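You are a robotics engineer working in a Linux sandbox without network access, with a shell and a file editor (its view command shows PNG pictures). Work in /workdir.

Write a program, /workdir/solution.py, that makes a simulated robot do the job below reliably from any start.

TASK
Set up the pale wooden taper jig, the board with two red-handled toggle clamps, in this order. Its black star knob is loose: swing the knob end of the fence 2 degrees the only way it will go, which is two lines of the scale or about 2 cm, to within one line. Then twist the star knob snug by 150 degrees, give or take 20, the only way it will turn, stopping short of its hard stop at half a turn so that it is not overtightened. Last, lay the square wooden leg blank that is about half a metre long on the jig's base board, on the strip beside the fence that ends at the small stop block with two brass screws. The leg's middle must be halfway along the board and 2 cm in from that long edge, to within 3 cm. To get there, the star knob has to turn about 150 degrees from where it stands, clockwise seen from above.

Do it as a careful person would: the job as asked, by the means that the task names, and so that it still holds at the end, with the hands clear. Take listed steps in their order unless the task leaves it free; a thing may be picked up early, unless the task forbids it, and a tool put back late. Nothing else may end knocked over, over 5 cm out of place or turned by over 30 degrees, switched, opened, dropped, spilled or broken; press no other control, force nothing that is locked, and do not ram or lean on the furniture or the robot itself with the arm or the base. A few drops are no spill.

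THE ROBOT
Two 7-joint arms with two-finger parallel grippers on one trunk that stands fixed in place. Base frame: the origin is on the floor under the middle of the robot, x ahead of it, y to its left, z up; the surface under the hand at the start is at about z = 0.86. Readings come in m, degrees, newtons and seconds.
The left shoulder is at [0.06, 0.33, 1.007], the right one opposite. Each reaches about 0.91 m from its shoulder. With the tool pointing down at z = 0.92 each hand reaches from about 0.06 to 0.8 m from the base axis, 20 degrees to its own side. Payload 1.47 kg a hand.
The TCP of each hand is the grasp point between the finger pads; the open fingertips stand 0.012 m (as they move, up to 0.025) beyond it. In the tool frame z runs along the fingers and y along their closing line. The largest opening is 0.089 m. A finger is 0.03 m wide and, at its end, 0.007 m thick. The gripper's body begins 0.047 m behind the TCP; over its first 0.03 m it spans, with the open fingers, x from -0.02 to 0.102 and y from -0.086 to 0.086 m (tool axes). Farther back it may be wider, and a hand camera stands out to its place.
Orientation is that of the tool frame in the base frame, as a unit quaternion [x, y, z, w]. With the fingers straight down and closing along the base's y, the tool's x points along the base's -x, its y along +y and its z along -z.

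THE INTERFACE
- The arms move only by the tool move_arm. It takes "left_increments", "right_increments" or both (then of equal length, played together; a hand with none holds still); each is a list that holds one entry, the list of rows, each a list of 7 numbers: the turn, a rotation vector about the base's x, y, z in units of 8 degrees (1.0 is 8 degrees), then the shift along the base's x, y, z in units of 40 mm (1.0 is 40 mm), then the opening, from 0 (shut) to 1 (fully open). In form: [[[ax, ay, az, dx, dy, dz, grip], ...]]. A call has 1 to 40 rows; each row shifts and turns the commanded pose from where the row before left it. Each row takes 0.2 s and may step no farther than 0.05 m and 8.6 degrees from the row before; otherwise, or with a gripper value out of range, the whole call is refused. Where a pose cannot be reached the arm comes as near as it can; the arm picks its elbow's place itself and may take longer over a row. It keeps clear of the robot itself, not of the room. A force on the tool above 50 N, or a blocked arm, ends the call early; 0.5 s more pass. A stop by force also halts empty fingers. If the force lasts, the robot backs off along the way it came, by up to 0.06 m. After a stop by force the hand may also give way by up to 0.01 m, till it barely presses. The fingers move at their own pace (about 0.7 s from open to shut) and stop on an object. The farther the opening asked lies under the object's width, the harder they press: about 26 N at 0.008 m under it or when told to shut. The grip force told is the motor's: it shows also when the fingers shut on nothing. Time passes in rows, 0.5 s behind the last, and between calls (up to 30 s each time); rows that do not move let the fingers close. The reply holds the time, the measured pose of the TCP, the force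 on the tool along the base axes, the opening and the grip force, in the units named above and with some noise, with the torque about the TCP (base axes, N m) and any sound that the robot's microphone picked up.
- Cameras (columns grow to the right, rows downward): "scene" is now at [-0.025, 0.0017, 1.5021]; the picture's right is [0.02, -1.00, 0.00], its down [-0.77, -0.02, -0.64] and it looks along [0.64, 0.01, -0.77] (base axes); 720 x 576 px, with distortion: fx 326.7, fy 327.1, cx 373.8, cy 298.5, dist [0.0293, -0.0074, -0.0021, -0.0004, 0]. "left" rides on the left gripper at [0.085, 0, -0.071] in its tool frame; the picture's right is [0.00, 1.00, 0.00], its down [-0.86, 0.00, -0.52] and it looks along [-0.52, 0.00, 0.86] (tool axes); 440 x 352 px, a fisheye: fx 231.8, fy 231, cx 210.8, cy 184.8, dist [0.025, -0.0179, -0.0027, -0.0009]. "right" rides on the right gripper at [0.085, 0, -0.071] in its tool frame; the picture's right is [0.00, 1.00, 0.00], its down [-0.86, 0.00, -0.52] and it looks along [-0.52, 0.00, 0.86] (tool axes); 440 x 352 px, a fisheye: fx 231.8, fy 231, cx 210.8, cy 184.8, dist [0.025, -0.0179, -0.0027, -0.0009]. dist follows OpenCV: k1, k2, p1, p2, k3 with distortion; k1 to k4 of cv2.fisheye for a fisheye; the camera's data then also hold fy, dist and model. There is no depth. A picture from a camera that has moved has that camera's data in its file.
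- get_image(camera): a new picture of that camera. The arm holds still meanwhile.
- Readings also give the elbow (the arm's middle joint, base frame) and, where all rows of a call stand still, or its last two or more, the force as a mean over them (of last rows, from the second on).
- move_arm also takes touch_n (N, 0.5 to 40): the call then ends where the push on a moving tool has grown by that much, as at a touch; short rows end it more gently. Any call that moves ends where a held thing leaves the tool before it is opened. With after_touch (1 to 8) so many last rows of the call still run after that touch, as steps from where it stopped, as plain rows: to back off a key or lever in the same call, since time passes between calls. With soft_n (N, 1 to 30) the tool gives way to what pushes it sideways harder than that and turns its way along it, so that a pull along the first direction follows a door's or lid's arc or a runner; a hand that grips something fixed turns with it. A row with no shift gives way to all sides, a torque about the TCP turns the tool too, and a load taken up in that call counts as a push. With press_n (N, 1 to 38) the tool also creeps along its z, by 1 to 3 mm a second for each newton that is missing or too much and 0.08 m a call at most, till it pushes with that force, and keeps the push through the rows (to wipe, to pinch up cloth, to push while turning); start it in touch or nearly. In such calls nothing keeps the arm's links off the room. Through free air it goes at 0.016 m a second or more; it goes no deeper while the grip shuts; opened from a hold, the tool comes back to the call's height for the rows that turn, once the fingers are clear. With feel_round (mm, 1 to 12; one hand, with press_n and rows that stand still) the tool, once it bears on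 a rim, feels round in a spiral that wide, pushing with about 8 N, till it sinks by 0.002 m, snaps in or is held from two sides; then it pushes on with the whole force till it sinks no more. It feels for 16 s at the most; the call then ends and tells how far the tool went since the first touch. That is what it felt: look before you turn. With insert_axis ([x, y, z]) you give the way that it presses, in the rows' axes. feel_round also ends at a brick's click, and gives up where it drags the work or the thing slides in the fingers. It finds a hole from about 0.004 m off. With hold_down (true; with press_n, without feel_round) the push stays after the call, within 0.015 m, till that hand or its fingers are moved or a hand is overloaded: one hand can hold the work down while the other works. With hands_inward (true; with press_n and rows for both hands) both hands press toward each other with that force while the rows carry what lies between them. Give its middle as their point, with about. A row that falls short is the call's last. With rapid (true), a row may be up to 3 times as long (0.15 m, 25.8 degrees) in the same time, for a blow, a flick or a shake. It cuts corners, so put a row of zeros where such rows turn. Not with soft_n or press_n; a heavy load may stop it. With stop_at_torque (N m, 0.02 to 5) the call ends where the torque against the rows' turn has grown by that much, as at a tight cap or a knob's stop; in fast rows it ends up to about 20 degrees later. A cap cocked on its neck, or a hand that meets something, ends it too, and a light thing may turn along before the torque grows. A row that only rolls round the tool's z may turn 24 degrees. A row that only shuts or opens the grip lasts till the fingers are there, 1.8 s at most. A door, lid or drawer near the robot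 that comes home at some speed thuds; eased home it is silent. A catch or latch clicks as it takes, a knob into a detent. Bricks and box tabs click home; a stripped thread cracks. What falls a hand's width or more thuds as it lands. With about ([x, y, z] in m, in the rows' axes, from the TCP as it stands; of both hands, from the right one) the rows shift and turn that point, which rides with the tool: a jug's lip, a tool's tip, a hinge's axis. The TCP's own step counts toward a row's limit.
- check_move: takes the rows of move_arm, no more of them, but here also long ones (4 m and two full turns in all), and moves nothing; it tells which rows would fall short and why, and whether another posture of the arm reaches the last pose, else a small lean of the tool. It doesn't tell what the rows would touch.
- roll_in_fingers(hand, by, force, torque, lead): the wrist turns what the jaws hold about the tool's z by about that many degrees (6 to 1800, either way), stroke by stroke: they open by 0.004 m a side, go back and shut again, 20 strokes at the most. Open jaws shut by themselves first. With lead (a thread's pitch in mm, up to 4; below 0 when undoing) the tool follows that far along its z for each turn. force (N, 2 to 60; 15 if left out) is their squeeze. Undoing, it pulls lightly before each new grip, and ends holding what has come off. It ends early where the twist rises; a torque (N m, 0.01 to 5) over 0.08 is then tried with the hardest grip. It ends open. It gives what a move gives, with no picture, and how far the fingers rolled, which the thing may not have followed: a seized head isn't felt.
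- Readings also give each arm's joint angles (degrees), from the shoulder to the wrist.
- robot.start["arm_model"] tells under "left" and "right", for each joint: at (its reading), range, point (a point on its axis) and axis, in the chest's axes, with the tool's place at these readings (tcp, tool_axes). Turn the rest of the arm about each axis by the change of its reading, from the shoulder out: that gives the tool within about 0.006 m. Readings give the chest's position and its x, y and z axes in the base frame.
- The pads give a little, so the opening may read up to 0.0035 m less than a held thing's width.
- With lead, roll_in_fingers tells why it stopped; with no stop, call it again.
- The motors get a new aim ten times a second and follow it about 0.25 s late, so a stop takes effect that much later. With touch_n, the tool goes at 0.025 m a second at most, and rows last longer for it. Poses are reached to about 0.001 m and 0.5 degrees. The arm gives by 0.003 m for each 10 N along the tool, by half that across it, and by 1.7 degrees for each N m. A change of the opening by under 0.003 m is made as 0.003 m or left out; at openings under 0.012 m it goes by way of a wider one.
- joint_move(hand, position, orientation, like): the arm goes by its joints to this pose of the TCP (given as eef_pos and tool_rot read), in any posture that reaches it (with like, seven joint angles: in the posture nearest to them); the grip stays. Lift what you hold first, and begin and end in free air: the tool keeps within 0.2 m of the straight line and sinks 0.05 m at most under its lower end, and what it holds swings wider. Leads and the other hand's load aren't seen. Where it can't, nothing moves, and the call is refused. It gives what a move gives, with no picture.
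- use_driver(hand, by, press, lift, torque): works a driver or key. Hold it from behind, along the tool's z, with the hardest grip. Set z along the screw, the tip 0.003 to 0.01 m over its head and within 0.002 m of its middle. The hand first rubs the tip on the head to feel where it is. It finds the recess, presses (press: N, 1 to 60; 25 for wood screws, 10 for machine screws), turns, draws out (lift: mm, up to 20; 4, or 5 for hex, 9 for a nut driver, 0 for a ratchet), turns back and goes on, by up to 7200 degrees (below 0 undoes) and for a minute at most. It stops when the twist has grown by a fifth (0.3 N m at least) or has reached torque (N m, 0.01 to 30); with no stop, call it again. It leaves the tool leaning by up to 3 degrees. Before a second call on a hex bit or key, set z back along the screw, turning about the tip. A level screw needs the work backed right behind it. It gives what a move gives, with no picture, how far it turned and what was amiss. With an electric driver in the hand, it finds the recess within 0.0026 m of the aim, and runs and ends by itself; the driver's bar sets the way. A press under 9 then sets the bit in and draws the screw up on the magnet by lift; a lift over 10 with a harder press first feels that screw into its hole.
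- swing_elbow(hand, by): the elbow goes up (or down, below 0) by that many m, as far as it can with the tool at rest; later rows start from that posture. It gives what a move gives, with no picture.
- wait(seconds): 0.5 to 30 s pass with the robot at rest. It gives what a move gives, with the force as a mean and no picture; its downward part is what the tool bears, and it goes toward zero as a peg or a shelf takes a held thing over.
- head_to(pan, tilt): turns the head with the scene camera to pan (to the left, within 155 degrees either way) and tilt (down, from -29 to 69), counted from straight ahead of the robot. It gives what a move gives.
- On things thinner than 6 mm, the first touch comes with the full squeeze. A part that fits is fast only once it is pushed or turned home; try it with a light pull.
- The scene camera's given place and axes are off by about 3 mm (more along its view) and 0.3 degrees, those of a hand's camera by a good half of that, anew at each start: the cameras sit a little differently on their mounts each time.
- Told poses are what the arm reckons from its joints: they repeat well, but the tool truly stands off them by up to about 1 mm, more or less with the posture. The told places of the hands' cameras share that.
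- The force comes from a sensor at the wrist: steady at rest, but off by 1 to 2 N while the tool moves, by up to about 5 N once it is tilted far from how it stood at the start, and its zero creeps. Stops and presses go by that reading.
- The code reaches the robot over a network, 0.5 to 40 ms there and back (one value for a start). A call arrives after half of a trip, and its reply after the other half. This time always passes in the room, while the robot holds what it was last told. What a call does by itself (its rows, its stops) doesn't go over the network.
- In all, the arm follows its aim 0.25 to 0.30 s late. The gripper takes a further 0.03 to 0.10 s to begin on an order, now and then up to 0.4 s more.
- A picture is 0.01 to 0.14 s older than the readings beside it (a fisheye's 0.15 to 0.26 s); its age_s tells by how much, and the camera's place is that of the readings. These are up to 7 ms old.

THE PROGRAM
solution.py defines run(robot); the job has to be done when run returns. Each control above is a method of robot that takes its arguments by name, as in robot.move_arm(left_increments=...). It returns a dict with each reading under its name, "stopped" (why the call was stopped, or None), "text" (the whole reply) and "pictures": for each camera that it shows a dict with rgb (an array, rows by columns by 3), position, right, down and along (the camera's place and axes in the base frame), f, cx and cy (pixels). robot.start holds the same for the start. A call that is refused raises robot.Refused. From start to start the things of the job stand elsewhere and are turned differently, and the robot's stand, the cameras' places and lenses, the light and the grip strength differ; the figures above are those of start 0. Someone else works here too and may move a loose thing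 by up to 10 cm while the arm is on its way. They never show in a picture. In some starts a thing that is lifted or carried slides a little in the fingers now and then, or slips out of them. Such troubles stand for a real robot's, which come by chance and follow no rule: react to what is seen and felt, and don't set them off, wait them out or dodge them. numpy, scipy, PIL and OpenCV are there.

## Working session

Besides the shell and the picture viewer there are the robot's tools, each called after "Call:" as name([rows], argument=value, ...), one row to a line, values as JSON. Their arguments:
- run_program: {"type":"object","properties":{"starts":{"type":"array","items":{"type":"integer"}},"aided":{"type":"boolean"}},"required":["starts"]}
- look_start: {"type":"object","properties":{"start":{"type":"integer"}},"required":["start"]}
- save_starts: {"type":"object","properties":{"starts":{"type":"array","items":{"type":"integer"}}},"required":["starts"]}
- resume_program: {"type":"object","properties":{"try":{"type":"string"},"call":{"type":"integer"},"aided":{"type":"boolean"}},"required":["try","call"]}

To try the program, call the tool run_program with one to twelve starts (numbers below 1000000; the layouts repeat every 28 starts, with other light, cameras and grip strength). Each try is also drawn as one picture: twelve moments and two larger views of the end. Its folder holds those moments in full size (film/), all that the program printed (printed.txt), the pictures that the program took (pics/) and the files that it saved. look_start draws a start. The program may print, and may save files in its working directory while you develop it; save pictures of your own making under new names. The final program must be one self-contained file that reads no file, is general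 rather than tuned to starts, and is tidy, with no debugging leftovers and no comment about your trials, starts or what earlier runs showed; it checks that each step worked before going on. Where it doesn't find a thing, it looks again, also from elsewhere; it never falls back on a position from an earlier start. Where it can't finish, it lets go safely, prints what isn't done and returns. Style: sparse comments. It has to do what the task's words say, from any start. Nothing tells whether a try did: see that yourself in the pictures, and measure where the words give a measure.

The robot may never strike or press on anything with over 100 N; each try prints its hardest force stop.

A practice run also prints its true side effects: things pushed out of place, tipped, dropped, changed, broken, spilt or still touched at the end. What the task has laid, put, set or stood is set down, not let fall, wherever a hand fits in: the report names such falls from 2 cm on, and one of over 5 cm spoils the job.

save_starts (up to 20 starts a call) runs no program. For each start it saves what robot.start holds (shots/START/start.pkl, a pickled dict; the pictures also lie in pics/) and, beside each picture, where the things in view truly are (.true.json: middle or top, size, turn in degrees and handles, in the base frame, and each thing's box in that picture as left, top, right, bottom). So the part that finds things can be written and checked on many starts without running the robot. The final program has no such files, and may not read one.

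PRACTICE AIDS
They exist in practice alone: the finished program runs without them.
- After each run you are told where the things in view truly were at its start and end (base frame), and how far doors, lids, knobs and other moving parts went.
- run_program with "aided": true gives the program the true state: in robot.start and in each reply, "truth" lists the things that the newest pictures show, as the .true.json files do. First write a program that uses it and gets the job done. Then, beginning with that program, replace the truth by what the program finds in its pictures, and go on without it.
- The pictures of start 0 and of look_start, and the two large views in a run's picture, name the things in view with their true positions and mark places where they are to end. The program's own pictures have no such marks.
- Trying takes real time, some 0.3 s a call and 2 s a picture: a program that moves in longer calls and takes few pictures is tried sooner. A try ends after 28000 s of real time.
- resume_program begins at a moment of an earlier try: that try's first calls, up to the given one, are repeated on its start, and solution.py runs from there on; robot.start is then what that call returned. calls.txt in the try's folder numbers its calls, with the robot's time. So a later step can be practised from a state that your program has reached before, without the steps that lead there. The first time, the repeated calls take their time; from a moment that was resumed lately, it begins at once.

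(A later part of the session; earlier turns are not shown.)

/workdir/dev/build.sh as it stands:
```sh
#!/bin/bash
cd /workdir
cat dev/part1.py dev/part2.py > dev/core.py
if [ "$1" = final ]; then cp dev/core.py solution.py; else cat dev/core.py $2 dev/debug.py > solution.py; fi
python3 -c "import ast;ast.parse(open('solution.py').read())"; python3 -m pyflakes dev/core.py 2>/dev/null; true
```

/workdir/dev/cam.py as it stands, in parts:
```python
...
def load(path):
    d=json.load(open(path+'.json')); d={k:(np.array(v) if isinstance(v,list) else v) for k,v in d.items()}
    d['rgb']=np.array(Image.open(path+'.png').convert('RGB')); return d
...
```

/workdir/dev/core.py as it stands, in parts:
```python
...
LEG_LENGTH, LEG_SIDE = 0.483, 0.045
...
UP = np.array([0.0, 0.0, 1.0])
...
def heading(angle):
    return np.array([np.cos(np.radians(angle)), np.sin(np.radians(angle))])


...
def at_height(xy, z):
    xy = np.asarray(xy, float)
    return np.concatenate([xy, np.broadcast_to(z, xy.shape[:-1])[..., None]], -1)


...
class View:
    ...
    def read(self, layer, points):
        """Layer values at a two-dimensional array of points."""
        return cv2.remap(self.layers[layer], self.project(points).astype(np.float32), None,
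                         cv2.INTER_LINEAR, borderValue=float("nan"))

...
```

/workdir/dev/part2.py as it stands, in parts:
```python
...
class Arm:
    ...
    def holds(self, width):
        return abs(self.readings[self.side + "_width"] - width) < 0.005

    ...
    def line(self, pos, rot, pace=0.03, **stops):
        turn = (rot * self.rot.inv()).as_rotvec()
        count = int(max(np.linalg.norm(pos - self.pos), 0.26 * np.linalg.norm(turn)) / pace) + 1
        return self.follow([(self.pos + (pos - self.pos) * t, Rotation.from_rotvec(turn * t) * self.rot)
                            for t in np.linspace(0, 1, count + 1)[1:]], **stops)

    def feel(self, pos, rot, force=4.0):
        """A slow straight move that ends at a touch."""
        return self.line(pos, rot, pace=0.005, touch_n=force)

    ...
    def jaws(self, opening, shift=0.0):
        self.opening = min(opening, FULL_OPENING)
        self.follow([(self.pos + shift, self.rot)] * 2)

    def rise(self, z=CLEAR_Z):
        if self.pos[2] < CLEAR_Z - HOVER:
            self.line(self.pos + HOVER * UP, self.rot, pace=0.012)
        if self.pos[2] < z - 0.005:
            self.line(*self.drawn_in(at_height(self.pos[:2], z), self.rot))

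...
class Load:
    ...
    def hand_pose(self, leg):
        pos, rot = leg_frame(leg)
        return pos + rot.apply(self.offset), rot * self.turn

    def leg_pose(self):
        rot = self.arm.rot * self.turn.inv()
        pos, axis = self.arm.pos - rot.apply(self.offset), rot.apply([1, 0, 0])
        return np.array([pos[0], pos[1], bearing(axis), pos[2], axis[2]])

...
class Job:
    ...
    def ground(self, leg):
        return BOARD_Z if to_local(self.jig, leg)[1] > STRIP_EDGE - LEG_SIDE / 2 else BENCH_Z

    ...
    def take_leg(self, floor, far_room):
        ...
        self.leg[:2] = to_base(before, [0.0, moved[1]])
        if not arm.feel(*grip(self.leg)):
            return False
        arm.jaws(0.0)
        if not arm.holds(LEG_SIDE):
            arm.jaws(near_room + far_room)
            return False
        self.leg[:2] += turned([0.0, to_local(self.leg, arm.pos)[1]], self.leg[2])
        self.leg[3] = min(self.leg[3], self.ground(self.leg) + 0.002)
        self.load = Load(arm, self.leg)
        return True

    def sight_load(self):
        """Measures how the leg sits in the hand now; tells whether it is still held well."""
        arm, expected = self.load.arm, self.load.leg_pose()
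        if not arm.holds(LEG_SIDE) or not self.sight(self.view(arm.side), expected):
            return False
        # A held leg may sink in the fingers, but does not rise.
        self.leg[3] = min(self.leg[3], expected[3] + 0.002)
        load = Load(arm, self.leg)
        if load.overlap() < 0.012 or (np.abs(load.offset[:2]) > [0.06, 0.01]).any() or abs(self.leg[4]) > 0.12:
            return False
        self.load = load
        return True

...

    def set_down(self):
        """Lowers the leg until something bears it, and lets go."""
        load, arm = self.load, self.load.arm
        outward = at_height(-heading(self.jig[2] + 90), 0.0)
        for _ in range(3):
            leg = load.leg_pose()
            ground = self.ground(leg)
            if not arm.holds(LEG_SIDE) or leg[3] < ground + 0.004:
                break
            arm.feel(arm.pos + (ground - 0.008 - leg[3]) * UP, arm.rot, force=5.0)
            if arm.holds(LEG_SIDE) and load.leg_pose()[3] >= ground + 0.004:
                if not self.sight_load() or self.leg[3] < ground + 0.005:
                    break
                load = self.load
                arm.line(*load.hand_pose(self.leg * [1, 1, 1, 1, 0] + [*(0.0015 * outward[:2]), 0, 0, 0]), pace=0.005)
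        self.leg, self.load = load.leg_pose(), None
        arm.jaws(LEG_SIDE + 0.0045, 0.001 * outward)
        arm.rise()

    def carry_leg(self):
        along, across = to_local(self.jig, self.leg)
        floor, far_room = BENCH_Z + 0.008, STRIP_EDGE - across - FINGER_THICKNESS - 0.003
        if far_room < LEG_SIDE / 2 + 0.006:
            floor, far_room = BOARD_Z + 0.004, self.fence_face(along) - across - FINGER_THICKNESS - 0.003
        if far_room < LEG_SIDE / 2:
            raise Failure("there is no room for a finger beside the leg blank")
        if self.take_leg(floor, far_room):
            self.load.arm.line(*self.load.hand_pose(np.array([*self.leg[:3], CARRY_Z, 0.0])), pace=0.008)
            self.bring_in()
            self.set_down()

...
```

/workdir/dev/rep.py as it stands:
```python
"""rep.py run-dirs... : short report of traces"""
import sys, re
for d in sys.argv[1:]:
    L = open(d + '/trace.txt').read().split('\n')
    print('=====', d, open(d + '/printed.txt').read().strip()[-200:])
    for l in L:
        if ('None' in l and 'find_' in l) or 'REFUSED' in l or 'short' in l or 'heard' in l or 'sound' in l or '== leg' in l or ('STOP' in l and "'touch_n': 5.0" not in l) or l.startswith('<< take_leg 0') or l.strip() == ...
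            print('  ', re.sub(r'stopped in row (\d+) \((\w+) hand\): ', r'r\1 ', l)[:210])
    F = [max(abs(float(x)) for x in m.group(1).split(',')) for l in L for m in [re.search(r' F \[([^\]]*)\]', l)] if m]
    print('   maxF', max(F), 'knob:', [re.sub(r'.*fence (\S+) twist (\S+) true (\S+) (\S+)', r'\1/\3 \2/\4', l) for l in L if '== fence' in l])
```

Call:
run_program(starts=[2021,2022,2023,2024,2025,2026,2027,2028,2029,2030,2031,2032])

```text
start 2021: the program ran to its end; ended at 167 s after 105 calls; force stops 0; side effects: none; picture: runs/017_start2021/film.png
truly, at the start (base frame, m): jig fence middle [0.76, 0.027, 0.897], turned to 0.0 degrees (shut 0.0, open 5.0); star knob middle [0.76, -0.218, 0.934], turned to -0.0 degrees (shut 180.0, open 0.0); footboard leg middle [0.61, 0.204, 0.882], turned -90.0 degrees; taper jig middle [0.783, 0.03, 0.884], turned -90.0 degrees; left toggle arm middle [0.738, 0.16, 0.965], turned to 87.2 degrees (shut -1.0, open 92.0)
truly, at the end (base frame, m): jig fence middle [0.751, 0.027, 0.897], turned to 1.9 degrees (shut 0.0, open 5.0); star knob middle [0.743, -0.217, 0.934], turned to 149.5 degrees (shut 180.0, open 0.0); footboard leg middle [0.684, 0.034, 0.9], turned -92.0 degrees; taper jig middle [0.783, 0.03, 0.884], turned -90.0 degrees
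truly, parts that move: jig fence turns from 0 (shut) to 5 (open) degrees: 0 at the start, 0 to 2.4 on the way, 1.9 at the end; star knob turns from 180 (shut) to 0 (open) degrees: -0 at the start, -0 to 149.5 on the way, 149.5 at the end; left toggle arm turns from -1 (shut) to 92 (open) degrees: 87.2 at the start, 87.2 to 87.2 on the way, 87.2 at the end; inner rail clamp crank turns from 1800 (shut) to -2925 (open) degrees: -900 at the start, -900 to -900 on the way, -900 at the end; right toggle arm turns from -1 (shut) to 92 (open) degrees: 87.2 at the start, 87.2 to 87.2 on the way, 87.2 at the end; right toggle clamp turns from -3 (shut) to 62 (open) degrees: 62 at the start, 62 to 62 on the way, 62 at the end; inner rail clamp jaw slides from 16 (shut) to -26 (open) mm: -8 at the start, -8 to -8 on the way, -8 at the end; chuck turns from 0 (shut) to 360 (open) degrees: -0 at the start, -0 to -0 on the way, -0 at the end
Done: fence swung 1.7 degrees, knob twisted 150 degrees, leg -6 mm off halfway and 18 mm in from the edge.

start 2022: the program ran to its end; ended at 172 s after 105 calls; force stops 0; side effects: none; picture: runs/017_start2022/film.png
truly, at the start (base frame, m): jig fence middle [0.769, -0.021, 0.897], turned to 0.0 degrees (shut 0.0, open 5.0); star knob middle [0.783, -0.265, 0.934], turned to 0.0 degrees (shut 180.0, open 0.0); footboard leg middle [0.605, 0.15, 0.882], turned -90.0 degrees; taper jig middle [0.792, -0.017, 0.884], turned -87.0 degrees
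truly, at the end (base frame, m): jig fence middle [0.759, -0.021, 0.897], turned to 2.2 degrees (shut 0.0, open 5.0); star knob middle [0.764, -0.266, 0.934], turned to 149.7 degrees (shut 180.0, open 0.0); footboard leg middle [0.693, -0.016, 0.9], turned -89.0 degrees; taper jig middle [0.792, -0.017, 0.884], turned -87.0 degrees
truly, parts that move: jig fence turns from 0 (shut) to 5 (open) degrees: 0 at the start, 0 to 2.2 on the way, 2.2 at the end; star knob turns from 180 (shut) to 0 (open) degrees: 0 at the start, 0 to 149.7 on the way, 149.7 at the end; inner rail clamp crank turns from 1800 (shut) to -2925 (open) degrees: -900 at the start, -900 to -900 on the way, -900 at the end; right toggle arm turns from -1 (shut) to 92 (open) degrees: 87.2 at the start, 87.2 to 87.2 on the way, 87.2 at the end; right toggle clamp turns from -3 (shut) to 62 (open) degrees: 62 at the start, 62 to 62 on the way, 62 at the end; inner rail clamp jaw slides from 16 (shut) to -26 (open) mm: -8 at the start, -8 to -8 on the way, -8 at the end; trigger slides from 0 (shut) to 8 (open) mm: -0 at the start, -0 to -0 on the way, -0 at the end; outer rail clamp crank turns from 1800 (shut) to -2925 (open) degrees: -900 at the start, -900 to -900 on the way, -900 at the end
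Done: fence swung 2.2 degrees, knob twisted 150 degrees, leg -8 mm off halfway and 20 mm in from the edge.

start 2023: the program ran to its end; ended at 168 s after 107 calls; force stops 0; side effects: none; picture: runs/017_start2023/film.png
truly, at the start (base frame, m): jig fence middle [0.775, 0.142, 0.897], turned to 0.0 degrees (shut 0.0, open 5.0); star knob middle [0.784, -0.103, 0.934], turned to 0.0 degrees (shut 180.0, open 0.0); footboard leg middle [0.604, 0.293, 0.882], turned -90.0 degrees; taper jig middle [0.798, 0.145, 0.884], turned -88.0 degrees; right toggle arm middle [0.757, 0.024, 0.965], turned to 87.2 degrees (shut -1.0, open 92.0); cotton rag middle [0.522, -0.421, 0.861], its own corners [[0.379, -0.295, 0.861], [0.393, -0.554, 0.862], [0.656, -0.543, 0.861], [0.641, -0.283, 0.862]], 100% lying open; inner rail clamp crank middle [0.724, -0.302, 0.937], turned to -900.0 degrees (shut 1800.0, open -2925.0); left toggle arm middle [0.748, 0.274, 0.965], turned to 87.2 degrees (shut -1.0, open 92.0)
truly, at the end (base frame, m): jig fence middle [0.769, 0.14, 0.897], turned to 1.7 degrees (shut 0.0, open 5.0); star knob middle [0.771, -0.104, 0.934], turned to 150.9 degrees (shut 180.0, open 0.0); footboard leg middle [0.702, 0.145, 0.9], turned -89.0 degrees; taper jig middle [0.799, 0.144, 0.884], turned -88.0 degrees
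truly, parts that move: jig fence turns from 0 (shut) to 5 (open) degrees: 0 at the start, 0 to 1.9 on the way, 1.7 at the end; star knob turns from 180 (shut) to 0 (open) degrees: 0 at the start, 0 to 150.9 on the way, 150.9 at the end; right toggle arm turns from -1 (shut) to 92 (open) degrees: 87.2 at the start, 87.2 to 87.2 on the way, 87.2 at the end; inner rail clamp crank turns from 1800 (shut) to -2925 (open) degrees: -900 at the start, -900 to -900 on the way, -900 at the end; left toggle arm turns from -1 (shut) to 92 (open) degrees: 87.2 at the start, 87.2 to 87.2 on the way, 87.2 at the end; right toggle clamp turns from -3 (shut) to 62 (open) degrees: 62 at the start, 62 to 62 on the way, 62 at the end; inner rail clamp jaw slides from 16 (shut) to -26 (open) mm: -8 at the start, -8 to -8 on the way, -8 at the end; chuck turns from 0 (shut) to 360 (open) degrees: -0 at the start, -0 to -0 on the way, -0 at the end
Done: fence swung 1.7 degrees, knob twisted 151 degrees, leg -5 mm off halfway and 22 mm in from the edge.

start 2024: the program ran to its end; ended at 171 s after 105 calls; force stops 0; side effects: none; picture: runs/017_start2024/film.png
truly, at the start (base frame, m): jig fence middle [0.627, -0.5, 0.897], turned to 0.0 degrees (shut 0.0, open 5.0); star knob middle [0.486, -0.7, 0.934], turned to 0.0 degrees (shut 180.0, open 0.0); footboard leg middle [0.445, -0.235, 0.882], turned -135.0 degrees; taper jig middle [0.647, -0.511, 0.884], turned -125.0 degrees; right toggle arm middle [0.542, -0.583, 0.965], turned to 87.2 degrees (shut -1.0, open 92.0); left toggle arm middle [0.685, -0.378, 0.965], turned to 87.2 degrees (shut -1.0, open 92.0); right toggle clamp middle [0.601, -0.625, 0.953], turned to 62.0 degrees (shut -3.0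, open 62.0); left toggle clamp middle [0.745, -0.42, 0.953], turned to 62.0 degrees (shut -3.0, open 62.0)
truly, at the end (base frame, m): jig fence middle [0.619, -0.495, 0.897], turned to 2.2 degrees (shut 0.0, open 5.0); star knob middle [0.471, -0.689, 0.934], turned to 149.9 degrees (shut 180.0, open 0.0); footboard leg middle [0.568, -0.451, 0.9], turned -126.0 degrees; taper jig middle [0.647, -0.511, 0.884], turned -125.0 degrees; outer rail clamp crank middle [0.147, -0.947, 0.943], turned to -900.0 degrees (shut 1800.0, open -2925.0); cotton rag middle [0.071, -0.738, 0.861], its own corners [[0.059, -0.547, 0.861], [-0.114, -0.741, 0.862], [0.08, -0.919, 0.861], [0.253, -0.725, 0.862]], 100% lying open
truly, parts that move: jig fence turns from 0 (shut) to 5 (open) degrees: 0 at the start, 0 to 2.2 on the way, 2.2 at the end; star knob turns from 180 (shut) to 0 (open) degrees: 0 at the start, 0 to 149.9 on the way, 149.9 at the end; right toggle arm turns from -1 (shut) to 92 (open) degrees: 87.2 at the start, 87.2 to 87.2 on the way, 87.2 at the end; left toggle arm turns from -1 (shut) to 92 (open) degrees: 87.2 at the start, 87.2 to 87.2 on the way, 87.2 at the end; right toggle clamp turns from -3 (shut) to 62 (open) degrees: 62 at the start, 62 to 62 on the way, 62 at the end; left toggle clamp turns from -3 (shut) to 62 (open) degrees: 62 at the start, 62 to 62 on the way, 62 at the end; inner rail clamp crank turns from 1800 (shut) to -2925 (open) degrees: -900 at the start, -900 to -900 on the way, -900 at the end; inner rail clamp jaw slides from 16 (shut) to -26 (open) mm: -8 at the start, -8 to -8 on the way, -8 at the end
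Done: fence swung 1.9 degrees, knob twisted 150 degrees, leg -6 mm off halfway and 18 mm in from the edge.

start 2025: the program ran to its end; ended at 169 s after 106 calls; force stops 0; side effects: none; picture: runs/017_start2025/film.png
truly, at the start (base frame, m): jig fence middle [0.61, 0.027, 0.897], turned to 0.0 degrees (shut 0.0, open 5.0); star knob middle [0.61, -0.218, 0.934], turned to -0.0 degrees (shut 180.0, open 0.0); footboard leg middle [0.364, 0.077, 0.882], turned -90.0 degrees; taper jig middle [0.633, 0.03, 0.884], turned -90.0 degrees; glue brush middle [0.615, 0.597, 0.866], turned -98.0 degrees; wood chip middle [0.61, 0.455, 0.861], turned 50.0 degrees; right bar clamp crank middle [0.692, 0.437, 0.944], turned to -0.6 degrees (shut 1800.0, open -2925.0); right toggle arm middle [0.588, -0.09, 0.965], turned to 87.2 degrees (shut -1.0, open 92.0); inner rail clamp crank middle [0.574, -0.402, 0.937], turned to -900.0 degrees (shut 1800.0, open -2925.0); sanding block middle [0.725, 0.56, 0.875], turned -20.0 degrees; upper right bar clamp crank middle [0.692, 0.788, 0.961], turned to -0.7 degrees (shut 1800.0, open -2925.0); glue cup middle [0.725, 0.7, 0.886], turned -90.0 degrees
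truly, at the end (base frame, m): jig fence middle [0.601, 0.027, 0.897], turned to 2.1 degrees (shut 0.0, open 5.0); star knob middle [0.593, -0.217, 0.934], turned to 150.0 degrees (shut 180.0, open 0.0); footboard leg middle [0.535, 0.036, 0.9], turned -92.0 degrees; taper jig middle [0.633, 0.03, 0.884], turned -90.0 degrees
truly, parts that move: jig fence turns from 0 (shut) to 5 (open) degrees: 0 at the start, 0 to 2.1 on the way, 2.1 at the end; star knob turns from 180 (shut) to 0 (open) degrees: -0 at the start, -0 to 150 on the way, 150 at the end; right bar clamp crank turns from 1800 (shut) to -2925 (open) degrees: -0.6 at the start, -0.6 to -0.6 on the way, -0.6 at the end; right toggle arm turns from -1 (shut) to 92 (open) degrees: 87.2 at the start, 87.2 to 87.2 on the way, 87.2 at the end; inner rail clamp crank turns from 1800 (shut) to -2925 (open) degrees: -900 at the start, -900 to -900 on the way, -900 at the end; upper right bar clamp crank turns from 1800 (shut) to -2925 (open) degrees: -0.7 at the start, -0.7 to -0.7 on the way, -0.7 at the end; outer rail clamp crank turns from 1800 (shut) to -2925 (open) degrees: -900 at the start, -900 to -900 on the way, -900 at the end; right toggle clamp turns from -3 (shut) to 62 (open) degrees: 62 at the start, 62 to 62 on the way, 62 at the end
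Done: fence swung 2.0 degrees, knob twisted 150 degrees, leg -5 mm off halfway and 21 mm in from the edge.

start 2026: the program ran to its end; ended at 169 s after 110 calls; force stops 0; side effects: none; picture: runs/017_start2026/film.png
truly, at the start (base frame, m): jig fence middle [0.706, 0.074, 0.897], turned to 0.0 degrees (shut 0.0, open 5.0); star knob middle [0.673, -0.168, 0.934], turned to 0.0 degrees (shut 180.0, open 0.0); footboard leg middle [0.471, 0.193, 0.882], turned -90.0 degrees; taper jig middle [0.729, 0.074, 0.884], turned -98.0 degrees; right toggle arm middle [0.668, -0.039, 0.965], turned to 87.2 degrees (shut -1.0, open 92.0); left toggle arm middle [0.702, 0.209, 0.965], turned to 87.2 degrees (shut -1.0, open 92.0); right toggle clamp middle [0.741, -0.049, 0.953], turned to 62.0 degrees (shut -3.0, open 62.0)
truly, at the end (base frame, m): jig fence middle [0.699, 0.075, 0.897], turned to 1.7 degrees (shut 0.0, open 5.0); star knob middle [0.659, -0.166, 0.934], turned to 150.1 degrees (shut 180.0, open 0.0); footboard leg middle [0.636, 0.09, 0.9], turned -99.0 degrees; taper jig middle [0.729, 0.073, 0.884], turned -98.0 degrees
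truly, parts that move: jig fence turns from 0 (shut) to 5 (open) degrees: 0 at the start, 0 to 2 on the way, 1.7 at the end; star knob turns from 180 (shut) to 0 (open) degrees: 0 at the start, 0 to 150.1 on the way, 150.1 at the end; right toggle arm turns from -1 (shut) to 92 (open) degrees: 87.2 at the start, 87.2 to 87.2 on the way, 87.2 at the end; left toggle arm turns from -1 (shut) to 92 (open) degrees: 87.2 at the start, 87.2 to 87.2 on the way, 87.2 at the end; right toggle clamp turns from -3 (shut) to 62 (open) degrees: 62 at the start, 62 to 62 on the way, 62 at the end; inner rail clamp crank turns from 1800 (shut) to -2925 (open) degrees: -900 at the start, -900 to -900 on the way, -900 at the end; inner rail clamp jaw slides from 16 (shut) to -26 (open) mm: -8 at the start, -8 to -8 on the way, -8 at the end; left toggle clamp turns from -3 (shut) to 62 (open) degrees: 62 at the start, 62 to 62 on the way, 62 at the end
Done: fence swung 1.7 degrees, knob twisted 150 degrees, leg -6 mm off halfway and 19 mm in from the edge.

start 2027: the program ran to its end; ended at 167 s after 117 calls; force stops 0; side effects: none; picture: runs/017_start2027/film.png
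truly, at the start (base frame, m): jig fence middle [0.774, 0.046, 0.897], turned to 0.0 degrees (shut 0.0, open 5.0); star knob middle [0.756, -0.198, 0.934], turned to 0.0 degrees (shut 180.0, open 0.0); footboard leg middle [0.544, 0.201, 0.882], turned -90.0 degrees; taper jig middle [0.797, 0.047, 0.884], turned -94.0 degrees; left toggle arm middle [0.761, 0.18, 0.965], turned to 87.2 degrees (shut -1.0, open 92.0)
truly, at the end (base frame, m): jig fence middle [0.765, 0.047, 0.897], turned to 2.0 degrees (shut 0.0, open 5.0); star knob middle [0.739, -0.196, 0.934], turned to 149.4 degrees (shut 180.0, open 0.0); footboard leg middle [0.702, 0.054, 0.9], turned -96.0 degrees; taper jig middle [0.797, 0.047, 0.884], turned -94.0 degrees
truly, parts that move: jig fence turns from 0 (shut) to 5 (open) degrees: 0 at the start, 0 to 2.2 on the way, 2 at the end; star knob turns from 180 (shut) to 0 (open) degrees: 0 at the start, 0 to 149.4 on the way, 149.4 at the end; left toggle arm turns from -1 (shut) to 92 (open) degrees: 87.2 at the start, 87.2 to 87.2 on the way, 87.2 at the end; inner rail clamp crank turns from 1800 (shut) to -2925 (open) degrees: -900 at the start, -900 to -900 on the way, -900 at the end; right toggle arm turns from -1 (shut) to 92 (open) degrees: 87.2 at the start, 87.2 to 87.2 on the way, 87.2 at the end; right toggle clamp turns from -3 (shut) to 62 (open) degrees: 62 at the start, 62 to 62 on the way, 62 at the end; inner rail clamp jaw slides from 16 (shut) to -26 (open) mm: -8 at the start, -8 to -8 on the way, -8 at the end; chuck turns from 0 (shut) to 360 (open) degrees: -0 at the start, -0 to -0 on the way, -0 at the end
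Done: fence swung 1.9 degrees, knob twisted 150 degrees, leg -5 mm off halfway and 19 mm in from the edge.

start 2028: the program ran to its end; ended at 169 s after 106 calls; force stops 0; side effects: none; picture: runs/017_start2028/film.png
truly, at the start (base frame, m): jig fence middle [0.74, 0.066, 0.897], turned to 0.0 degrees (shut 0.0, open 5.0); star knob middle [0.795, -0.173, 0.934], turned to 0.0 degrees (shut 180.0, open 0.0); footboard leg middle [0.49, 0.233, 0.882], turned -90.0 degrees; taper jig middle [0.762, 0.074, 0.884], turned -77.0 degrees; left toggle arm middle [0.689, 0.19, 0.965], turned to 87.2 degrees (shut -1.0, open 92.0); right toggle arm middle [0.745, -0.053, 0.965], turned to 87.2 degrees (shut -1.0, open 92.0)
truly, at the end (base frame, m): jig fence middle [0.732, 0.064, 0.897], turned to 1.8 degrees (shut 0.0, open 5.0); star knob middle [0.78, -0.176, 0.934], turned to 150.4 degrees (shut 180.0, open 0.0); footboard leg middle [0.665, 0.057, 0.9], turned -79.0 degrees; taper jig middle [0.762, 0.074, 0.884], turned -77.0 degrees
truly, parts that move: jig fence turns from 0 (shut) to 5 (open) degrees: 0 at the start, 0 to 2 on the way, 1.8 at the end; star knob turns from 180 (shut) to 0 (open) degrees: 0 at the start, 0 to 150.4 on the way, 150.4 at the end; left toggle arm turns from -1 (shut) to 92 (open) degrees: 87.2 at the start, 87.2 to 87.2 on the way, 87.2 at the end; right toggle arm turns from -1 (shut) to 92 (open) degrees: 87.2 at the start, 87.2 to 87.2 on the way, 87.2 at the end; inner rail clamp crank turns from 1800 (shut) to -2925 (open) degrees: -900 at the start, -900 to -900 on the way, -900 at the end; right toggle clamp turns from -3 (shut) to 62 (open) degrees: 62 at the start, 62 to 62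 on the way, 62 at the end; inner rail clamp jaw slides from 16 (shut) to -26 (open) mm: -8 at the start, -8 to -8 on the way, -8 at the end; left toggle clamp turns from -3 (shut) to 62 (open) degrees: 62 at the start, 62 to 62 on the way, 62 at the end
Done: fence swung 1.9 degrees, knob twisted 150 degrees, leg -4 mm off halfway and 18 mm in from the edge.

start 2029: the program ran to its end; ended at 169 s after 105 calls; force stops 0; side effects: none; picture: runs/017_start2029/film.png
truly, at the start (base frame, m): jig fence middle [0.76, 0.077, 0.897], turned to 0.0 degrees (shut 0.0, open 5.0); star knob middle [0.76, -0.168, 0.934], turned to -0.0 degrees (shut 180.0, open 0.0); footboard leg middle [0.468, 0.113, 0.882], turned -90.0 degrees; taper jig middle [0.783, 0.08, 0.884], turned -90.0 degrees
truly, at the end (base frame, m): jig fence middle [0.751, 0.077, 0.897], turned to 2.1 degrees (shut 0.0, open 5.0); star knob middle [0.742, -0.167, 0.934], turned to 149.7 degrees (shut 180.0, open 0.0); footboard leg middle [0.688, 0.085, 0.9], turned -92.0 degrees; taper jig middle [0.783, 0.08, 0.884], turned -90.0 degrees
truly, parts that move: jig fence turns from 0 (shut) to 5 (open) degrees: 0 at the start, 0 to 2.1 on the way, 2.1 at the end; star knob turns from 180 (shut) to 0 (open) degrees: -0 at the start, -0 to 149.7 on the way, 149.7 at the end; inner rail clamp crank turns from 1800 (shut) to -2925 (open) degrees: -900 at the start, -900 to -900 on the way, -900 at the end; right toggle arm turns from -1 (shut) to 92 (open) degrees: 87.2 at the start, 87.2 to 87.2 on the way, 87.2 at the end; right toggle clamp turns from -3 (shut) to 62 (open) degrees: 62 at the start, 62 to 62 on the way, 62 at the end; inner rail clamp jaw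 slides from 16 (shut) to -26 (open) mm: -8 at the start, -8 to -8 on the way, -8 at the end; left toggle arm turns from -1 (shut) to 92 (open) degrees: 87.2 at the start, 87.2 to 87.2 on the way, 87.2 at the end; chuck turns from 0 (shut) to 360 (open) degrees: -0 at the start, -0 to -0 on the way, -0 at the end
Done: fence swung 2.1 degrees, knob twisted 150 degrees, leg -4 mm off halfway and 23 mm in from the edge.

start 2030: the program ran to its end; ended at 166 s after 106 calls; force stops 0; side effects: none; picture: runs/017_start2030/film.png
truly, at the start (base frame, m): jig fence middle [0.741, 0.099, 0.897], turned to 0.0 degrees (shut 0.0, open 5.0); star knob middle [0.739, -0.146, 0.934], turned to 0.0 degrees (shut 180.0, open 0.0); footboard leg middle [0.587, 0.255, 0.882], turned -90.0 degrees; taper jig middle [0.764, 0.102, 0.884], turned -90.0 degrees; right toggle arm middle [0.718, -0.018, 0.965], turned to 87.2 degrees (shut -1.0, open 92.0)
truly, at the end (base frame, m): jig fence middle [0.732, 0.099, 0.897], turned to 2.1 degrees (shut 0.0, open 5.0); star knob middle [0.721, -0.145, 0.934], turned to 150.0 degrees (shut 180.0, open 0.0); footboard leg middle [0.666, 0.105, 0.9], turned -92.0 degrees; taper jig middle [0.764, 0.102, 0.884], turned -90.0 degrees
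truly, parts that move: jig fence turns from 0 (shut) to 5 (open) degrees: 0 at the start, 0 to 2.3 on the way, 2.1 at the end; star knob turns from 180 (shut) to 0 (open) degrees: 0 at the start, 0 to 150 on the way, 150 at the end; right toggle arm turns from -1 (shut) to 92 (open) degrees: 87.2 at the start, 87.2 to 87.2 on the way, 87.2 at the end; inner rail clamp crank turns from 1800 (shut) to -2925 (open) degrees: -900 at the start, -900 to -900 on the way, -900 at the end; right toggle clamp turns from -3 (shut) to 62 (open) degrees: 62 at the start, 62 to 62 on the way, 62 at the end; inner rail clamp jaw slides from 16 (shut) to -26 (open) mm: -8 at the start, -8 to -8 on the way, -8 at the end; trigger slides from 0 (shut) to 8 (open) mm: -0 at the start, -0 to -0 on the way, -0 at the end; left toggle arm turns from -1 (shut) to 92 (open) degrees: 87.2 at the start, 87.2 to 87.2 on the way, 87.2 at the end
Done: fence swung 1.9 degrees, knob twisted 150 degrees, leg -5 mm off halfway and 22 mm in from the edge.

start 2031: the program ran to its end; ended at 171 s after 105 calls; force stops 0; side effects: none; picture: runs/017_start2031/film.png
truly, at the start (base frame, m): jig fence middle [0.647, 0.088, 0.897], turned to 0.0 degrees (shut 0.0, open 5.0); star knob middle [0.647, -0.157, 0.934], turned to 0.0 degrees (shut 180.0, open 0.0); footboard leg middle [0.359, 0.178, 0.882], turned -90.0 degrees; taper jig middle [0.67, 0.091, 0.884], turned -90.0 degrees; left toggle arm middle [0.625, 0.221, 0.965], turned to 87.2 degrees (shut -1.0, open 92.0); right toggle arm middle [0.625, -0.029, 0.965], turned to 87.2 degrees (shut -1.0, open 92.0); inner rail clamp crank middle [0.623, -0.352, 0.937], turned to -900.0 degrees (shut 1800.0,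 open -2925.0); left toggle clamp middle [0.698, 0.221, 0.953], turned to 62.0 degrees (shut -3.0, open 62.0); right toggle clamp middle [0.698, -0.029, 0.953], turned to 62.0 degrees (shut -3.0, open 62.0)
truly, at the end (base frame, m): jig fence middle [0.637, 0.088, 0.897], turned to 2.3 degrees (shut 0.0, open 5.0); star knob middle [0.627, -0.156, 0.934], turned to 149.7 degrees (shut 180.0, open 0.0); footboard leg middle [0.572, 0.095, 0.9], turned -92.0 degrees; taper jig middle [0.67, 0.091, 0.884], turned -90.0 degrees
truly, parts that move: jig fence turns from 0 (shut) to 5 (open) degrees: 0 at the start, 0 to 2.6 on the way, 2.3 at the end; star knob turns from 180 (shut) to 0 (open) degrees: 0 at the start, 0 to 149.7 on the way, 149.7 at the end; left toggle arm turns from -1 (shut) to 92 (open) degrees: 87.2 at the start, 87.2 to 87.2 on the way, 87.2 at the end; right toggle arm turns from -1 (shut) to 92 (open) degrees: 87.2 at the start, 87.2 to 87.2 on the way, 87.2 at the end; inner rail clamp crank turns from 1800 (shut) to -2925 (open) degrees: -900 at the start, -900 to -900 on the way, -900 at the end; left toggle clamp turns from -3 (shut) to 62 (open) degrees: 62 at the start, 62 to 62 on the way, 62 at the end; right toggle clamp turns from -3 (shut) to 62 (open) degrees: 62 at the start, 62 to 62 on the way, 62 at the end; outer rail clamp crank turns from 1800 (shut) to -2925 (open) degrees: -900 at the start, -900 to -900 on the way, -900 at the end
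Done: fence swung 2.2 degrees, knob twisted 150 degrees, leg -7 mm off halfway and 23 mm in from the edge.

start 2032: the program ran to its end; ended at 164 s after 105 calls; force stops 0; side effects: none; picture: runs/017_start2032/film.png
truly, at the start (base frame, m): jig fence middle [0.667, 0.09, 0.897], turned to 0.0 degrees (shut 0.0, open 5.0); star knob middle [0.679, -0.154, 0.934], turned to 0.0 degrees (shut 180.0, open 0.0); footboard leg middle [0.445, 0.183, 0.882], turned -90.0 degrees; taper jig middle [0.69, 0.094, 0.884], turned -87.0 degrees; left toggle arm middle [0.639, 0.222, 0.965], turned to 87.2 degrees (shut -1.0, open 92.0); right toggle arm middle [0.651, -0.028, 0.965], turned to 87.2 degrees (shut -1.0, open 92.0); left toggle clamp middle [0.711, 0.226, 0.953], turned to 62.0 degrees (shut -3.0, open 62.0); cotton rag middle [0.472, -0.472, 0.861], its own corners [[0.328, -0.345, 0.861], [0.343, -0.604, 0.862], [0.606, -0.593, 0.861], [0.591, -0.334, 0.862]], 100% lying open; inner rail clamp crank middle [0.673, -0.352, 0.937], turned to -900.0 degrees (shut 1800.0, open -2925.0); right toggle clamp middle [0.724, -0.024, 0.953], turned to 62.0 degrees (shut -3.0, open 62.0)
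truly, at the end (base frame, m): jig fence middle [0.659, 0.09, 0.897], turned to 1.9 degrees (shut 0.0, open 5.0); star knob middle [0.664, -0.155, 0.934], turned to 150.6 degrees (shut 180.0, open 0.0); footboard leg middle [0.594, 0.092, 0.9], turned -89.0 degrees; taper jig middle [0.69, 0.094, 0.884], turned -87.0 degrees
truly, parts that move: jig fence turns from 0 (shut) to 5 (open) degrees: 0 at the start, 0 to 2.1 on the way, 1.9 at the end; star knob turns from 180 (shut) to 0 (open) degrees: 0 at the start, 0 to 150.6 on the way, 150.6 at the end; left toggle arm turns from -1 (shut) to 92 (open) degrees: 87.2 at the start, 87.2 to 87.2 on the way, 87.2 at the end; right toggle arm turns from -1 (shut) to 92 (open) degrees: 87.2 at the start, 87.2 to 87.2 on the way, 87.2 at the end; left toggle clamp turns from -3 (shut) to 62 (open) degrees: 62 at the start, 62 to 62 on the way, 62 at the end; inner rail clamp crank turns from 1800 (shut) to -2925 (open) degrees: -900 at the start, -900 to -900 on the way, -900 at the end; right toggle clamp turns from -3 (shut) to 62 (open) degrees: 62 at the start, 62 to 62 on the way, 62 at the end; inner rail clamp jaw slides from 16 (shut) to -26 (open) mm: -8 at the start, -8 to -8 on the way, -8 at the end
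Done: fence swung 1.8 degrees, knob twisted 151 degrees, leg -4 mm off halfway and 17 mm in from the edge.
```

```bash
cd /workdir && ls runs/017_start2027; sed -n 1,200p runs/017_start2027/calls.txt | cut -c1-130 | sed -n 60,120p
```

```text
calls.txt
film
film.png
pics
printed.txt
solution.py
60 92.8 s move_arm
61 93.9 s move_arm
62 95.2 s move_arm
63 95.2 s get_image
64 97.1 s move_arm
65 100.2 s joint_move
66 101.2 s head_to
67 101.2 s get_image
68 103.9 s joint_move
69 105.4 s move_arm
70 105.4 s get_image
71 105.4 s get_image
72 109.3 s move_arm
73 113.2 s move_arm
74 113.2 s get_image
75 113.2 s get_image
76 117.0 s move_arm
77 118.6 s move_arm
78 120.1 s move_arm
79 120.1 s get_image
80 120.1 s get_image
81 123.3 s move_arm
82 123.4 s get_image
83 123.4 s get_image
84 127.0 s move_arm
85 128.4 s move_arm
86 128.4 s get_image
87 128.5 s get_image
88 129.7 s move_arm
89 130.7 s move_arm
90 130.8 s get_image
91 130.8 s get_image
92 132.0 s move_arm
93 133.0 s move_arm
94 133.0 s get_image
95 133.0 s get_image
96 134.2 s move_arm
97 135.4 s move_arm
98 137.1 s move_arm
99 138.4 s move_arm
100 141.9 s move_arm
101 141.9 s get_image
102 142.0 s get_image
103 145.8 s move_arm
104 148.9 s move_arm
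105 148.9 s get_image
106 149.0 s get_image
107 151.6 s move_arm
108 153.1 s move_arm
109 154.6 s move_arm
110 156.4 s move_arm
111 158.1 s move_arm
112 159.2 s move_arm
113 162.8 s move_arm
114 162.8 s get_image
115 162.8 s get_image
116 164.2 s move_arm
117 167.3 s joint_move
```

View /workdir/runs/017_start2024/film.png

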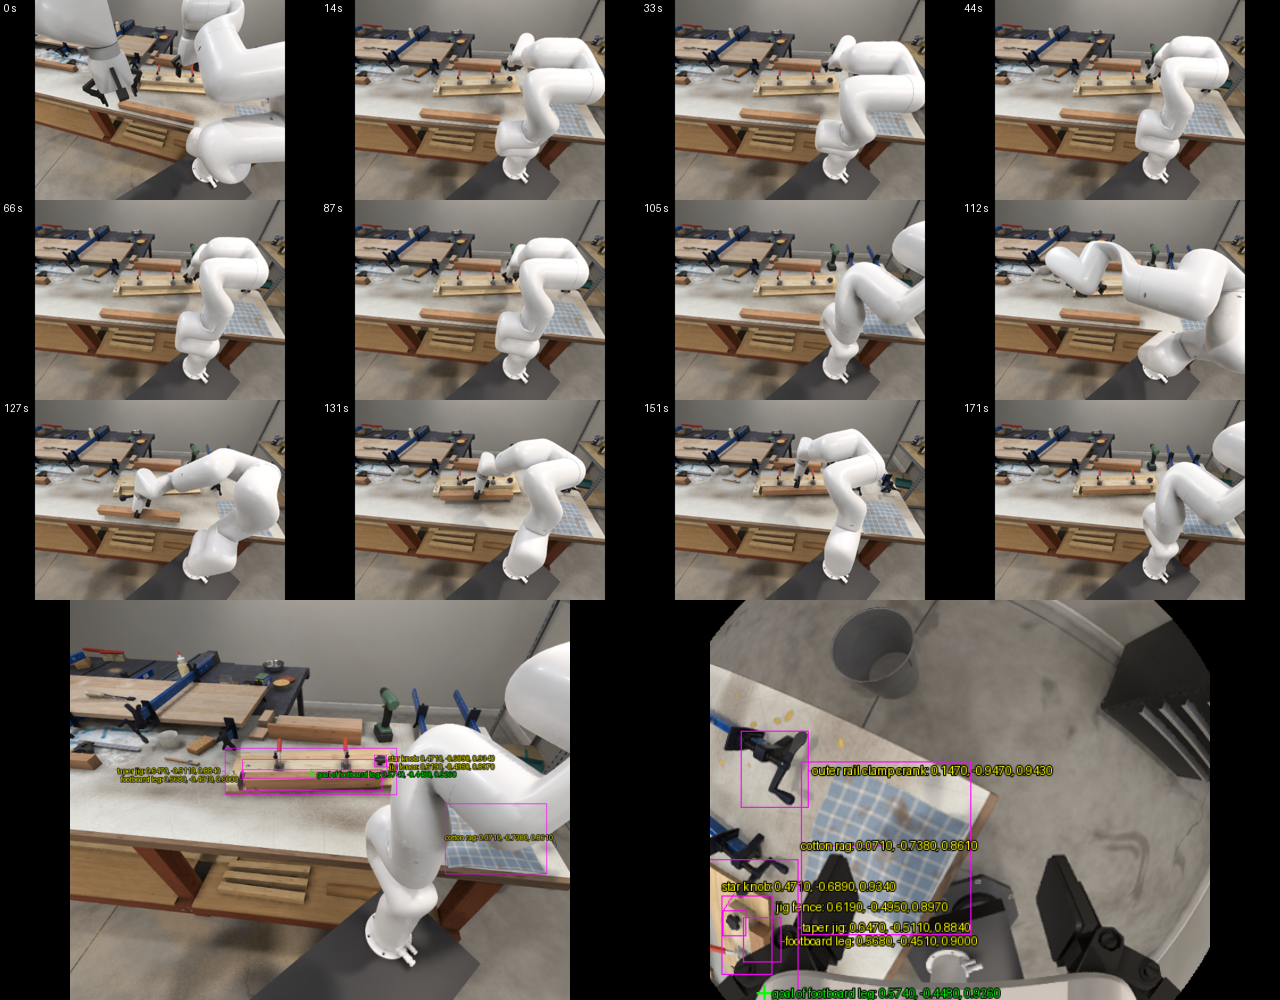

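```bash
cd /workdir && cp solution.py dev/final_v1.py && dev/build.sh debug
```

```text
(no output)
```

Call:
resume_program(try="017_start2027", call=0, aided=true)

```text
refused: call: 1 to 117 in that try
```

```bash
cd /workdir && cp dev/final_v1.py solution.py; d=$(ls -d runs/018*); echo $d; grep -A62 -m1 '>> carry_leg' $d/trace.txt | grep -v ' pic ' | cut -c1-210
```

```text
ls: cannot access 'runs/018*': No such file or directory
grep: /trace.txt: No such file or directory
```

```bash
cd /workdir && dev/build.sh debug
```

```text
(no output)
```

Call:
run_program(starts=[2027], aided=true)

```text
start 2027: the program ran to its end; ended at 168 s after 117 calls; force stops 0; side effects: none; picture: runs/018_start2027/film.png
truly, at the start (base frame, m): jig fence middle [0.774, 0.046, 0.897], turned to 0.0 degrees (shut 0.0, open 5.0); star knob middle [0.756, -0.198, 0.934], turned to 0.0 degrees (shut 180.0, open 0.0); footboard leg middle [0.544, 0.201, 0.882], turned -90.0 degrees; taper jig middle [0.797, 0.047, 0.884], turned -94.0 degrees; left toggle arm middle [0.761, 0.18, 0.965], turned to 87.2 degrees (shut -1.0, open 92.0)
truly, at the end (base frame, m): jig fence middle [0.764, 0.047, 0.897], turned to 2.2 degrees (shut 0.0, open 5.0); star knob middle [0.738, -0.196, 0.934], turned to 150.1 degrees (shut 180.0, open 0.0); footboard leg middle [0.7, 0.054, 0.9], turned -96.0 degrees; taper jig middle [0.797, 0.047, 0.884], turned -94.0 degrees
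truly, parts that move: jig fence turns from 0 (shut) to 5 (open) degrees: 0 at the start, 0 to 2.2 on the way, 2.2 at the end; star knob turns from 180 (shut) to 0 (open) degrees: 0 at the start, 0 to 150.1 on the way, 150.1 at the end; left toggle arm turns from -1 (shut) to 92 (open) degrees: 87.2 at the start, 87.2 to 87.2 on the way, 87.2 at the end; inner rail clamp crank turns from 1800 (shut) to -2925 (open) degrees: -900 at the start, -900 to -900 on the way, -900 at the end; right toggle arm turns from -1 (shut) to 92 (open) degrees: 87.2 at the start, 87.2 to 87.2 on the way, 87.2 at the end; right toggle clamp turns from -3 (shut) to 62 (open) degrees: 62 at the start, 62 to 62 on the way, 62 at the end; inner rail clamp jaw slides from 16 (shut) to -26 (open) mm: -8 at the start, -8 to -8 on the way, -8 at the end; chuck turns from 0 (shut) to 360 (open) degrees: -0 at the start, -0 to -0 on the way, -0 at the end
Done: fence swung 2.1 degrees, knob twisted 150 degrees, leg -4 mm off halfway and 17 mm in from the edge.
```

```bash
cd /workdir && cp dev/final_v1.py solution.py; d=$(ls -d runs/018*); echo $d; grep -A75 -m1 '>> carry_leg' $d/trace.txt | grep -v ' pic ' | cut -c1-210
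```

```text
runs/018_start2027
>> carry_leg
>> take_leg
72 move_arm l t 109.6 [0.5445, 0.2028, 1.0402] F [0.6, -0.1, -0.5] w 0.074 [30, 2, -27, 107, 27, 72, -95]   
73 move_arm l t 113.6 [0.5442, 0.2031, 0.9612] F [0.3, -0.1, -0.5] w 0.074 [30, 5, -26, 115, 31, 62, -101] {'touch_n': 4.0}  
    find_legs [0.5448, 0.1952, -90.0383, 0.8651, -0.0014] ERR [0.8, -5.8] yaw -0.0 z 5.6 n 1 sup 1.00 [1 1 1 1]
    find_jig [0.8031, 0.0421, -94.201, 0.86, 0.0] ERR [6.1, -4.9] yaw -0.2 z 0.0
76 move_arm l t 117.4 [0.5441, 0.2028, 0.8953] F [0.4, -0.1, -0.6] w 0.074 [29, 10, -24, 120, 37, 54, -108] {'touch_n': 4.0}  
77 move_arm l t 118.9 [0.5441, 0.203, 0.8954] F [-1.2, 0.1, 0.1] w 0.0448 [29, 10, -24, 120, 37, 54, -108]   
<< take_leg 1.0
78 move_arm l t 120.5 [0.5444, 0.2035, 0.9257] F [0.5, -0.3, -6.2] w 0.0448 [29, 8, -24, 118, 34, 58, -105]   
>> bring_in
>> line_up
>> sight_load
    find_legs [0.5446, 0.1957, -90.2272, 0.894, 0.0073] ERR [0.6, -6.3] yaw -0.2 z 3.5 n 1 sup 1.00 [1 1 1 1]
    find_jig [0.8038, 0.0397, -94.1778, 0.86, 0.0] ERR [6.8, -7.3] yaw -0.2 z 0.0
   == load True [-6.2, 0.2, 31.7] 0.0347
81 move_arm l t 123.7 [0.6305, 0.0641, 0.9233] F [0.4, -0.1, -5.9] w 0.0448 [33, 31, -20, 87, 39, 65, -98]   
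>> sight_load
    find_legs [0.6293, 0.0562, -96.1918, 0.8921, -0.008] ERR [-0.7, -6.8] yaw -0.2 z 4.6 n 1 sup 1.00 [1 1 0 1]
    find_jig [0.7997, 0.0389, -93.8989, 0.86, 0.0] ERR [2.7, -8.1] yaw 0.1 z 0.0
   == load True [-7.7, 0.4, 31.6] 0.0347
<< line_up 1.0
84 move_arm l t 127.4 [0.694, 0.0592, 0.9228] F [0.2, -0.2, -6.0] w 0.0448 [26, 45, -18, 64, 39, 73, -95] {'touch_n': 4.0}  
<< bring_in 
>> set_down
85 move_arm l t 128.8 [0.6943, 0.0589, 0.9141] F [-0.7, 0.4, -3.1] w 0.0448 [26, 46, -17, 64, 39, 72, -95] {'touch_n': 5.0} STOP stopped in row 4 (left hand): the force on the tool changed by as much as was ask
>> sight_load
    find_legs [0.6934, 0.0509, -96.1376, 0.8837, -0.0041] ERR [-0.6, -7.1] yaw -0.1 z 5.2 n 1 sup 0.98 [1 1 0 1]
    find_jig [0.8027, 0.0379, -93.9522, 0.86, 0.0] ERR [5.7, -9.1] yaw 0.0 z 0.0
   == load True [-8.2, 0.0, 30.3] 0.0359
88 move_arm l t 130.0 [0.6928, 0.0591, 0.9141] F [1.0, 0.0, -3.9] w 0.0448 [26, 45, -17, 65, 39, 72, -96]   
89 move_arm l t 131.1 [0.6927, 0.0592, 0.914] F [-0.5, 0.3, -3.1] w 0.0448 [26, 45, -17, 65, 39, 72, -96] {'touch_n': 5.0} STOP stopped in row 3 (left hand): the force on the tool changed by as much as was aske
>> sight_load
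    find_legs [0.6917, 0.0504, -96.1357, 0.8837, -0.0024] ERR [-0.3, -6.6] yaw -0.1 z 5.2 n 1 sup 1.00 [1 1 0 1]
    find_jig [0.8025, 0.0381, -94.0468, 0.86, 0.0] ERR [5.5, -8.9] yaw -0.0 z 0.0
   == load True [-8.9, 0.1, 30.3] 0.0359
92 move_arm l t 132.3 [0.6912, 0.0594, 0.9141] F [-0.2, 0.8, -3.2] w 0.0448 [26, 45, -17, 66, 39, 71, -96]   
93 move_arm l t 133.4 [0.6911, 0.0592, 0.9142] F [-0.3, 0.8, -2.6] w 0.0448 [26, 45, -17, 66, 39, 71, -96] {'touch_n': 5.0} STOP stopped in row 3 (left hand): the force on the tool changed by as much as was ask
>> sight_load
    find_legs [0.6903, 0.0513, -96.0994, 0.8835, -0.0] ERR [-0.7, -6.7] yaw -0.1 z 5.0 n 1 sup 1.00 [1 1 0 1]
    find_jig [0.8021, 0.0379, -93.7316, 0.86, 0.0] ERR [5.1, -9.1] yaw 0.3 z 0.0
   == load True [-8.0, -0.0, 30.7] 0.0356
96 move_arm l t 134.6 [0.6892, 0.0596, 0.9142] F [1.1, 0.4, -3.8] w 0.0448 [26, 44, -17, 67, 39, 71, -96]   
97 move_arm l t 135.7 [0.6881, 0.0597, 0.9142] F [0.2, -0.2, -0.5] w 0.0497 [26, 44, -17, 68, 40, 71, -96]   
98 move_arm l t 137.5 [0.6881, 0.0602, 0.9686] F [0.4, -0.2, -0.5] w 0.0497 [24, 42, -16, 61, 38, 77, -92]   
99 move_arm l t 138.8 [0.6845, 0.0617, 1.0403] F [0.4, -0.1, -0.4] w 0.0497 [22, 43, -15, 49, 36, 87, -87]   
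<< set_down 
<< carry_leg 
>> look_at_leg
100 move_arm l t 142.3 [0.6567, 0.055, 1.1143] F [0.4, -0.1, 0.1] w 0.0888 [64, 16, -42, 90, 0, 46, 20]   
    find_legs [0.6878, 0.0569, -96.2944, 0.8841, -0.0024] ERR [-1.2, -1.1] yaw -0.3 z 6.6 n 1 sup 1.00 [1 1 1 1]
    find_jig [0.799, 0.041, -94.164, 0.86, 0.0] ERR [2.0, -6.0] yaw -0.2 z 0.0
   == leg local [-8.3, 4.2] z 0.8841 yaw -2.4 grip ['left', 0, 25]
>> slide_leg
>> take_leg
103 move_arm l t 146.2 [0.6865, 0.0687, 1.0395] F [0.3, -0.1, -0.6] w 0.0689 [21, 44, -16, 46, 36, 90, -87]   
104 move_arm l t 149.3 [0.6861, 0.0683, 0.9809] F [0.3, -0.1, -0.6] w 0.0689 [23, 42, -16, 60, 36, 80, -91] {'touch_n': 4.0}  
    find_legs [0.6889, 0.053, -96.1469, 0.8847, -0.0035] ERR [-0.1, -5.0] yaw -0.1 z 7.2 n 1 sup 1.00 [1 1 1 1]
    find_jig [0.8042, 0.0391, -94.2577, 0.86, 0.0] ERR [7.2, -7.9] yaw -0.3 z 0.0
107 move_arm l t 151.9 [0.6877, 0.0688, 0.9424] F [0.3, -0.3, -0.4] w 0.0689 [25, 43, -18, 64, 38, 75, -94] {'touch_n': 4.0}  
```

```bash
cd /workdir && python3 - <<'E'
p2 = open('dev/part2.py').read()
def sub(a, b):
    global p2
    assert p2.count(a) == 1, a
    p2 = p2.replace(a, b)
sub('min(self.leg[3], self.ground(self.leg) + 0.002)', 'min(self.leg[3], self.ground(self.leg))')
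sub('min(self.leg[3], expected[3] + 0.002)', 'min(self.leg[3], expected[3])')
old = p2[p2.index('    def set_down(self'):p2.index('    def carry_leg(self')]
sub(old, '''    def set_down(self):
        """Lowers the leg until something bears it, and lets go."""
        arm, outward = self.load.arm, at_height(-heading(self.jig[2] + 90), 0.0)

        def height():
            leg = self.load.leg_pose()
            return leg[3] - self.ground(leg)

        for attempt in range(3):
            if not arm.holds(LEG_SIDE) or height() < 0.004:
                break
            if attempt:
                # An early touch is a sunken leg, a low end, or the far finger on the fence.
                if not self.sight_load() or height() < 0.005:
                    break
                pos, rot = self.load.hand_pose(np.append(self.leg[:4], 0.0))
                arm.line(pos + 0.0015 * outward, rot, pace=0.005)
            arm.feel(arm.pos - (height() + 0.012) * UP, arm.rot, force=5.0)
        self.leg, self.load = self.load.leg_pose(), None
        arm.jaws(LEG_SIDE + 0.0045, 0.001 * outward)
        arm.rise()

''')
open('dev/part2.py', 'w').write(p2)
E
dev/build.sh debug; sed -i "s/ or '>> search' in l//" dev/rep.py
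```

```text
(no output)
```

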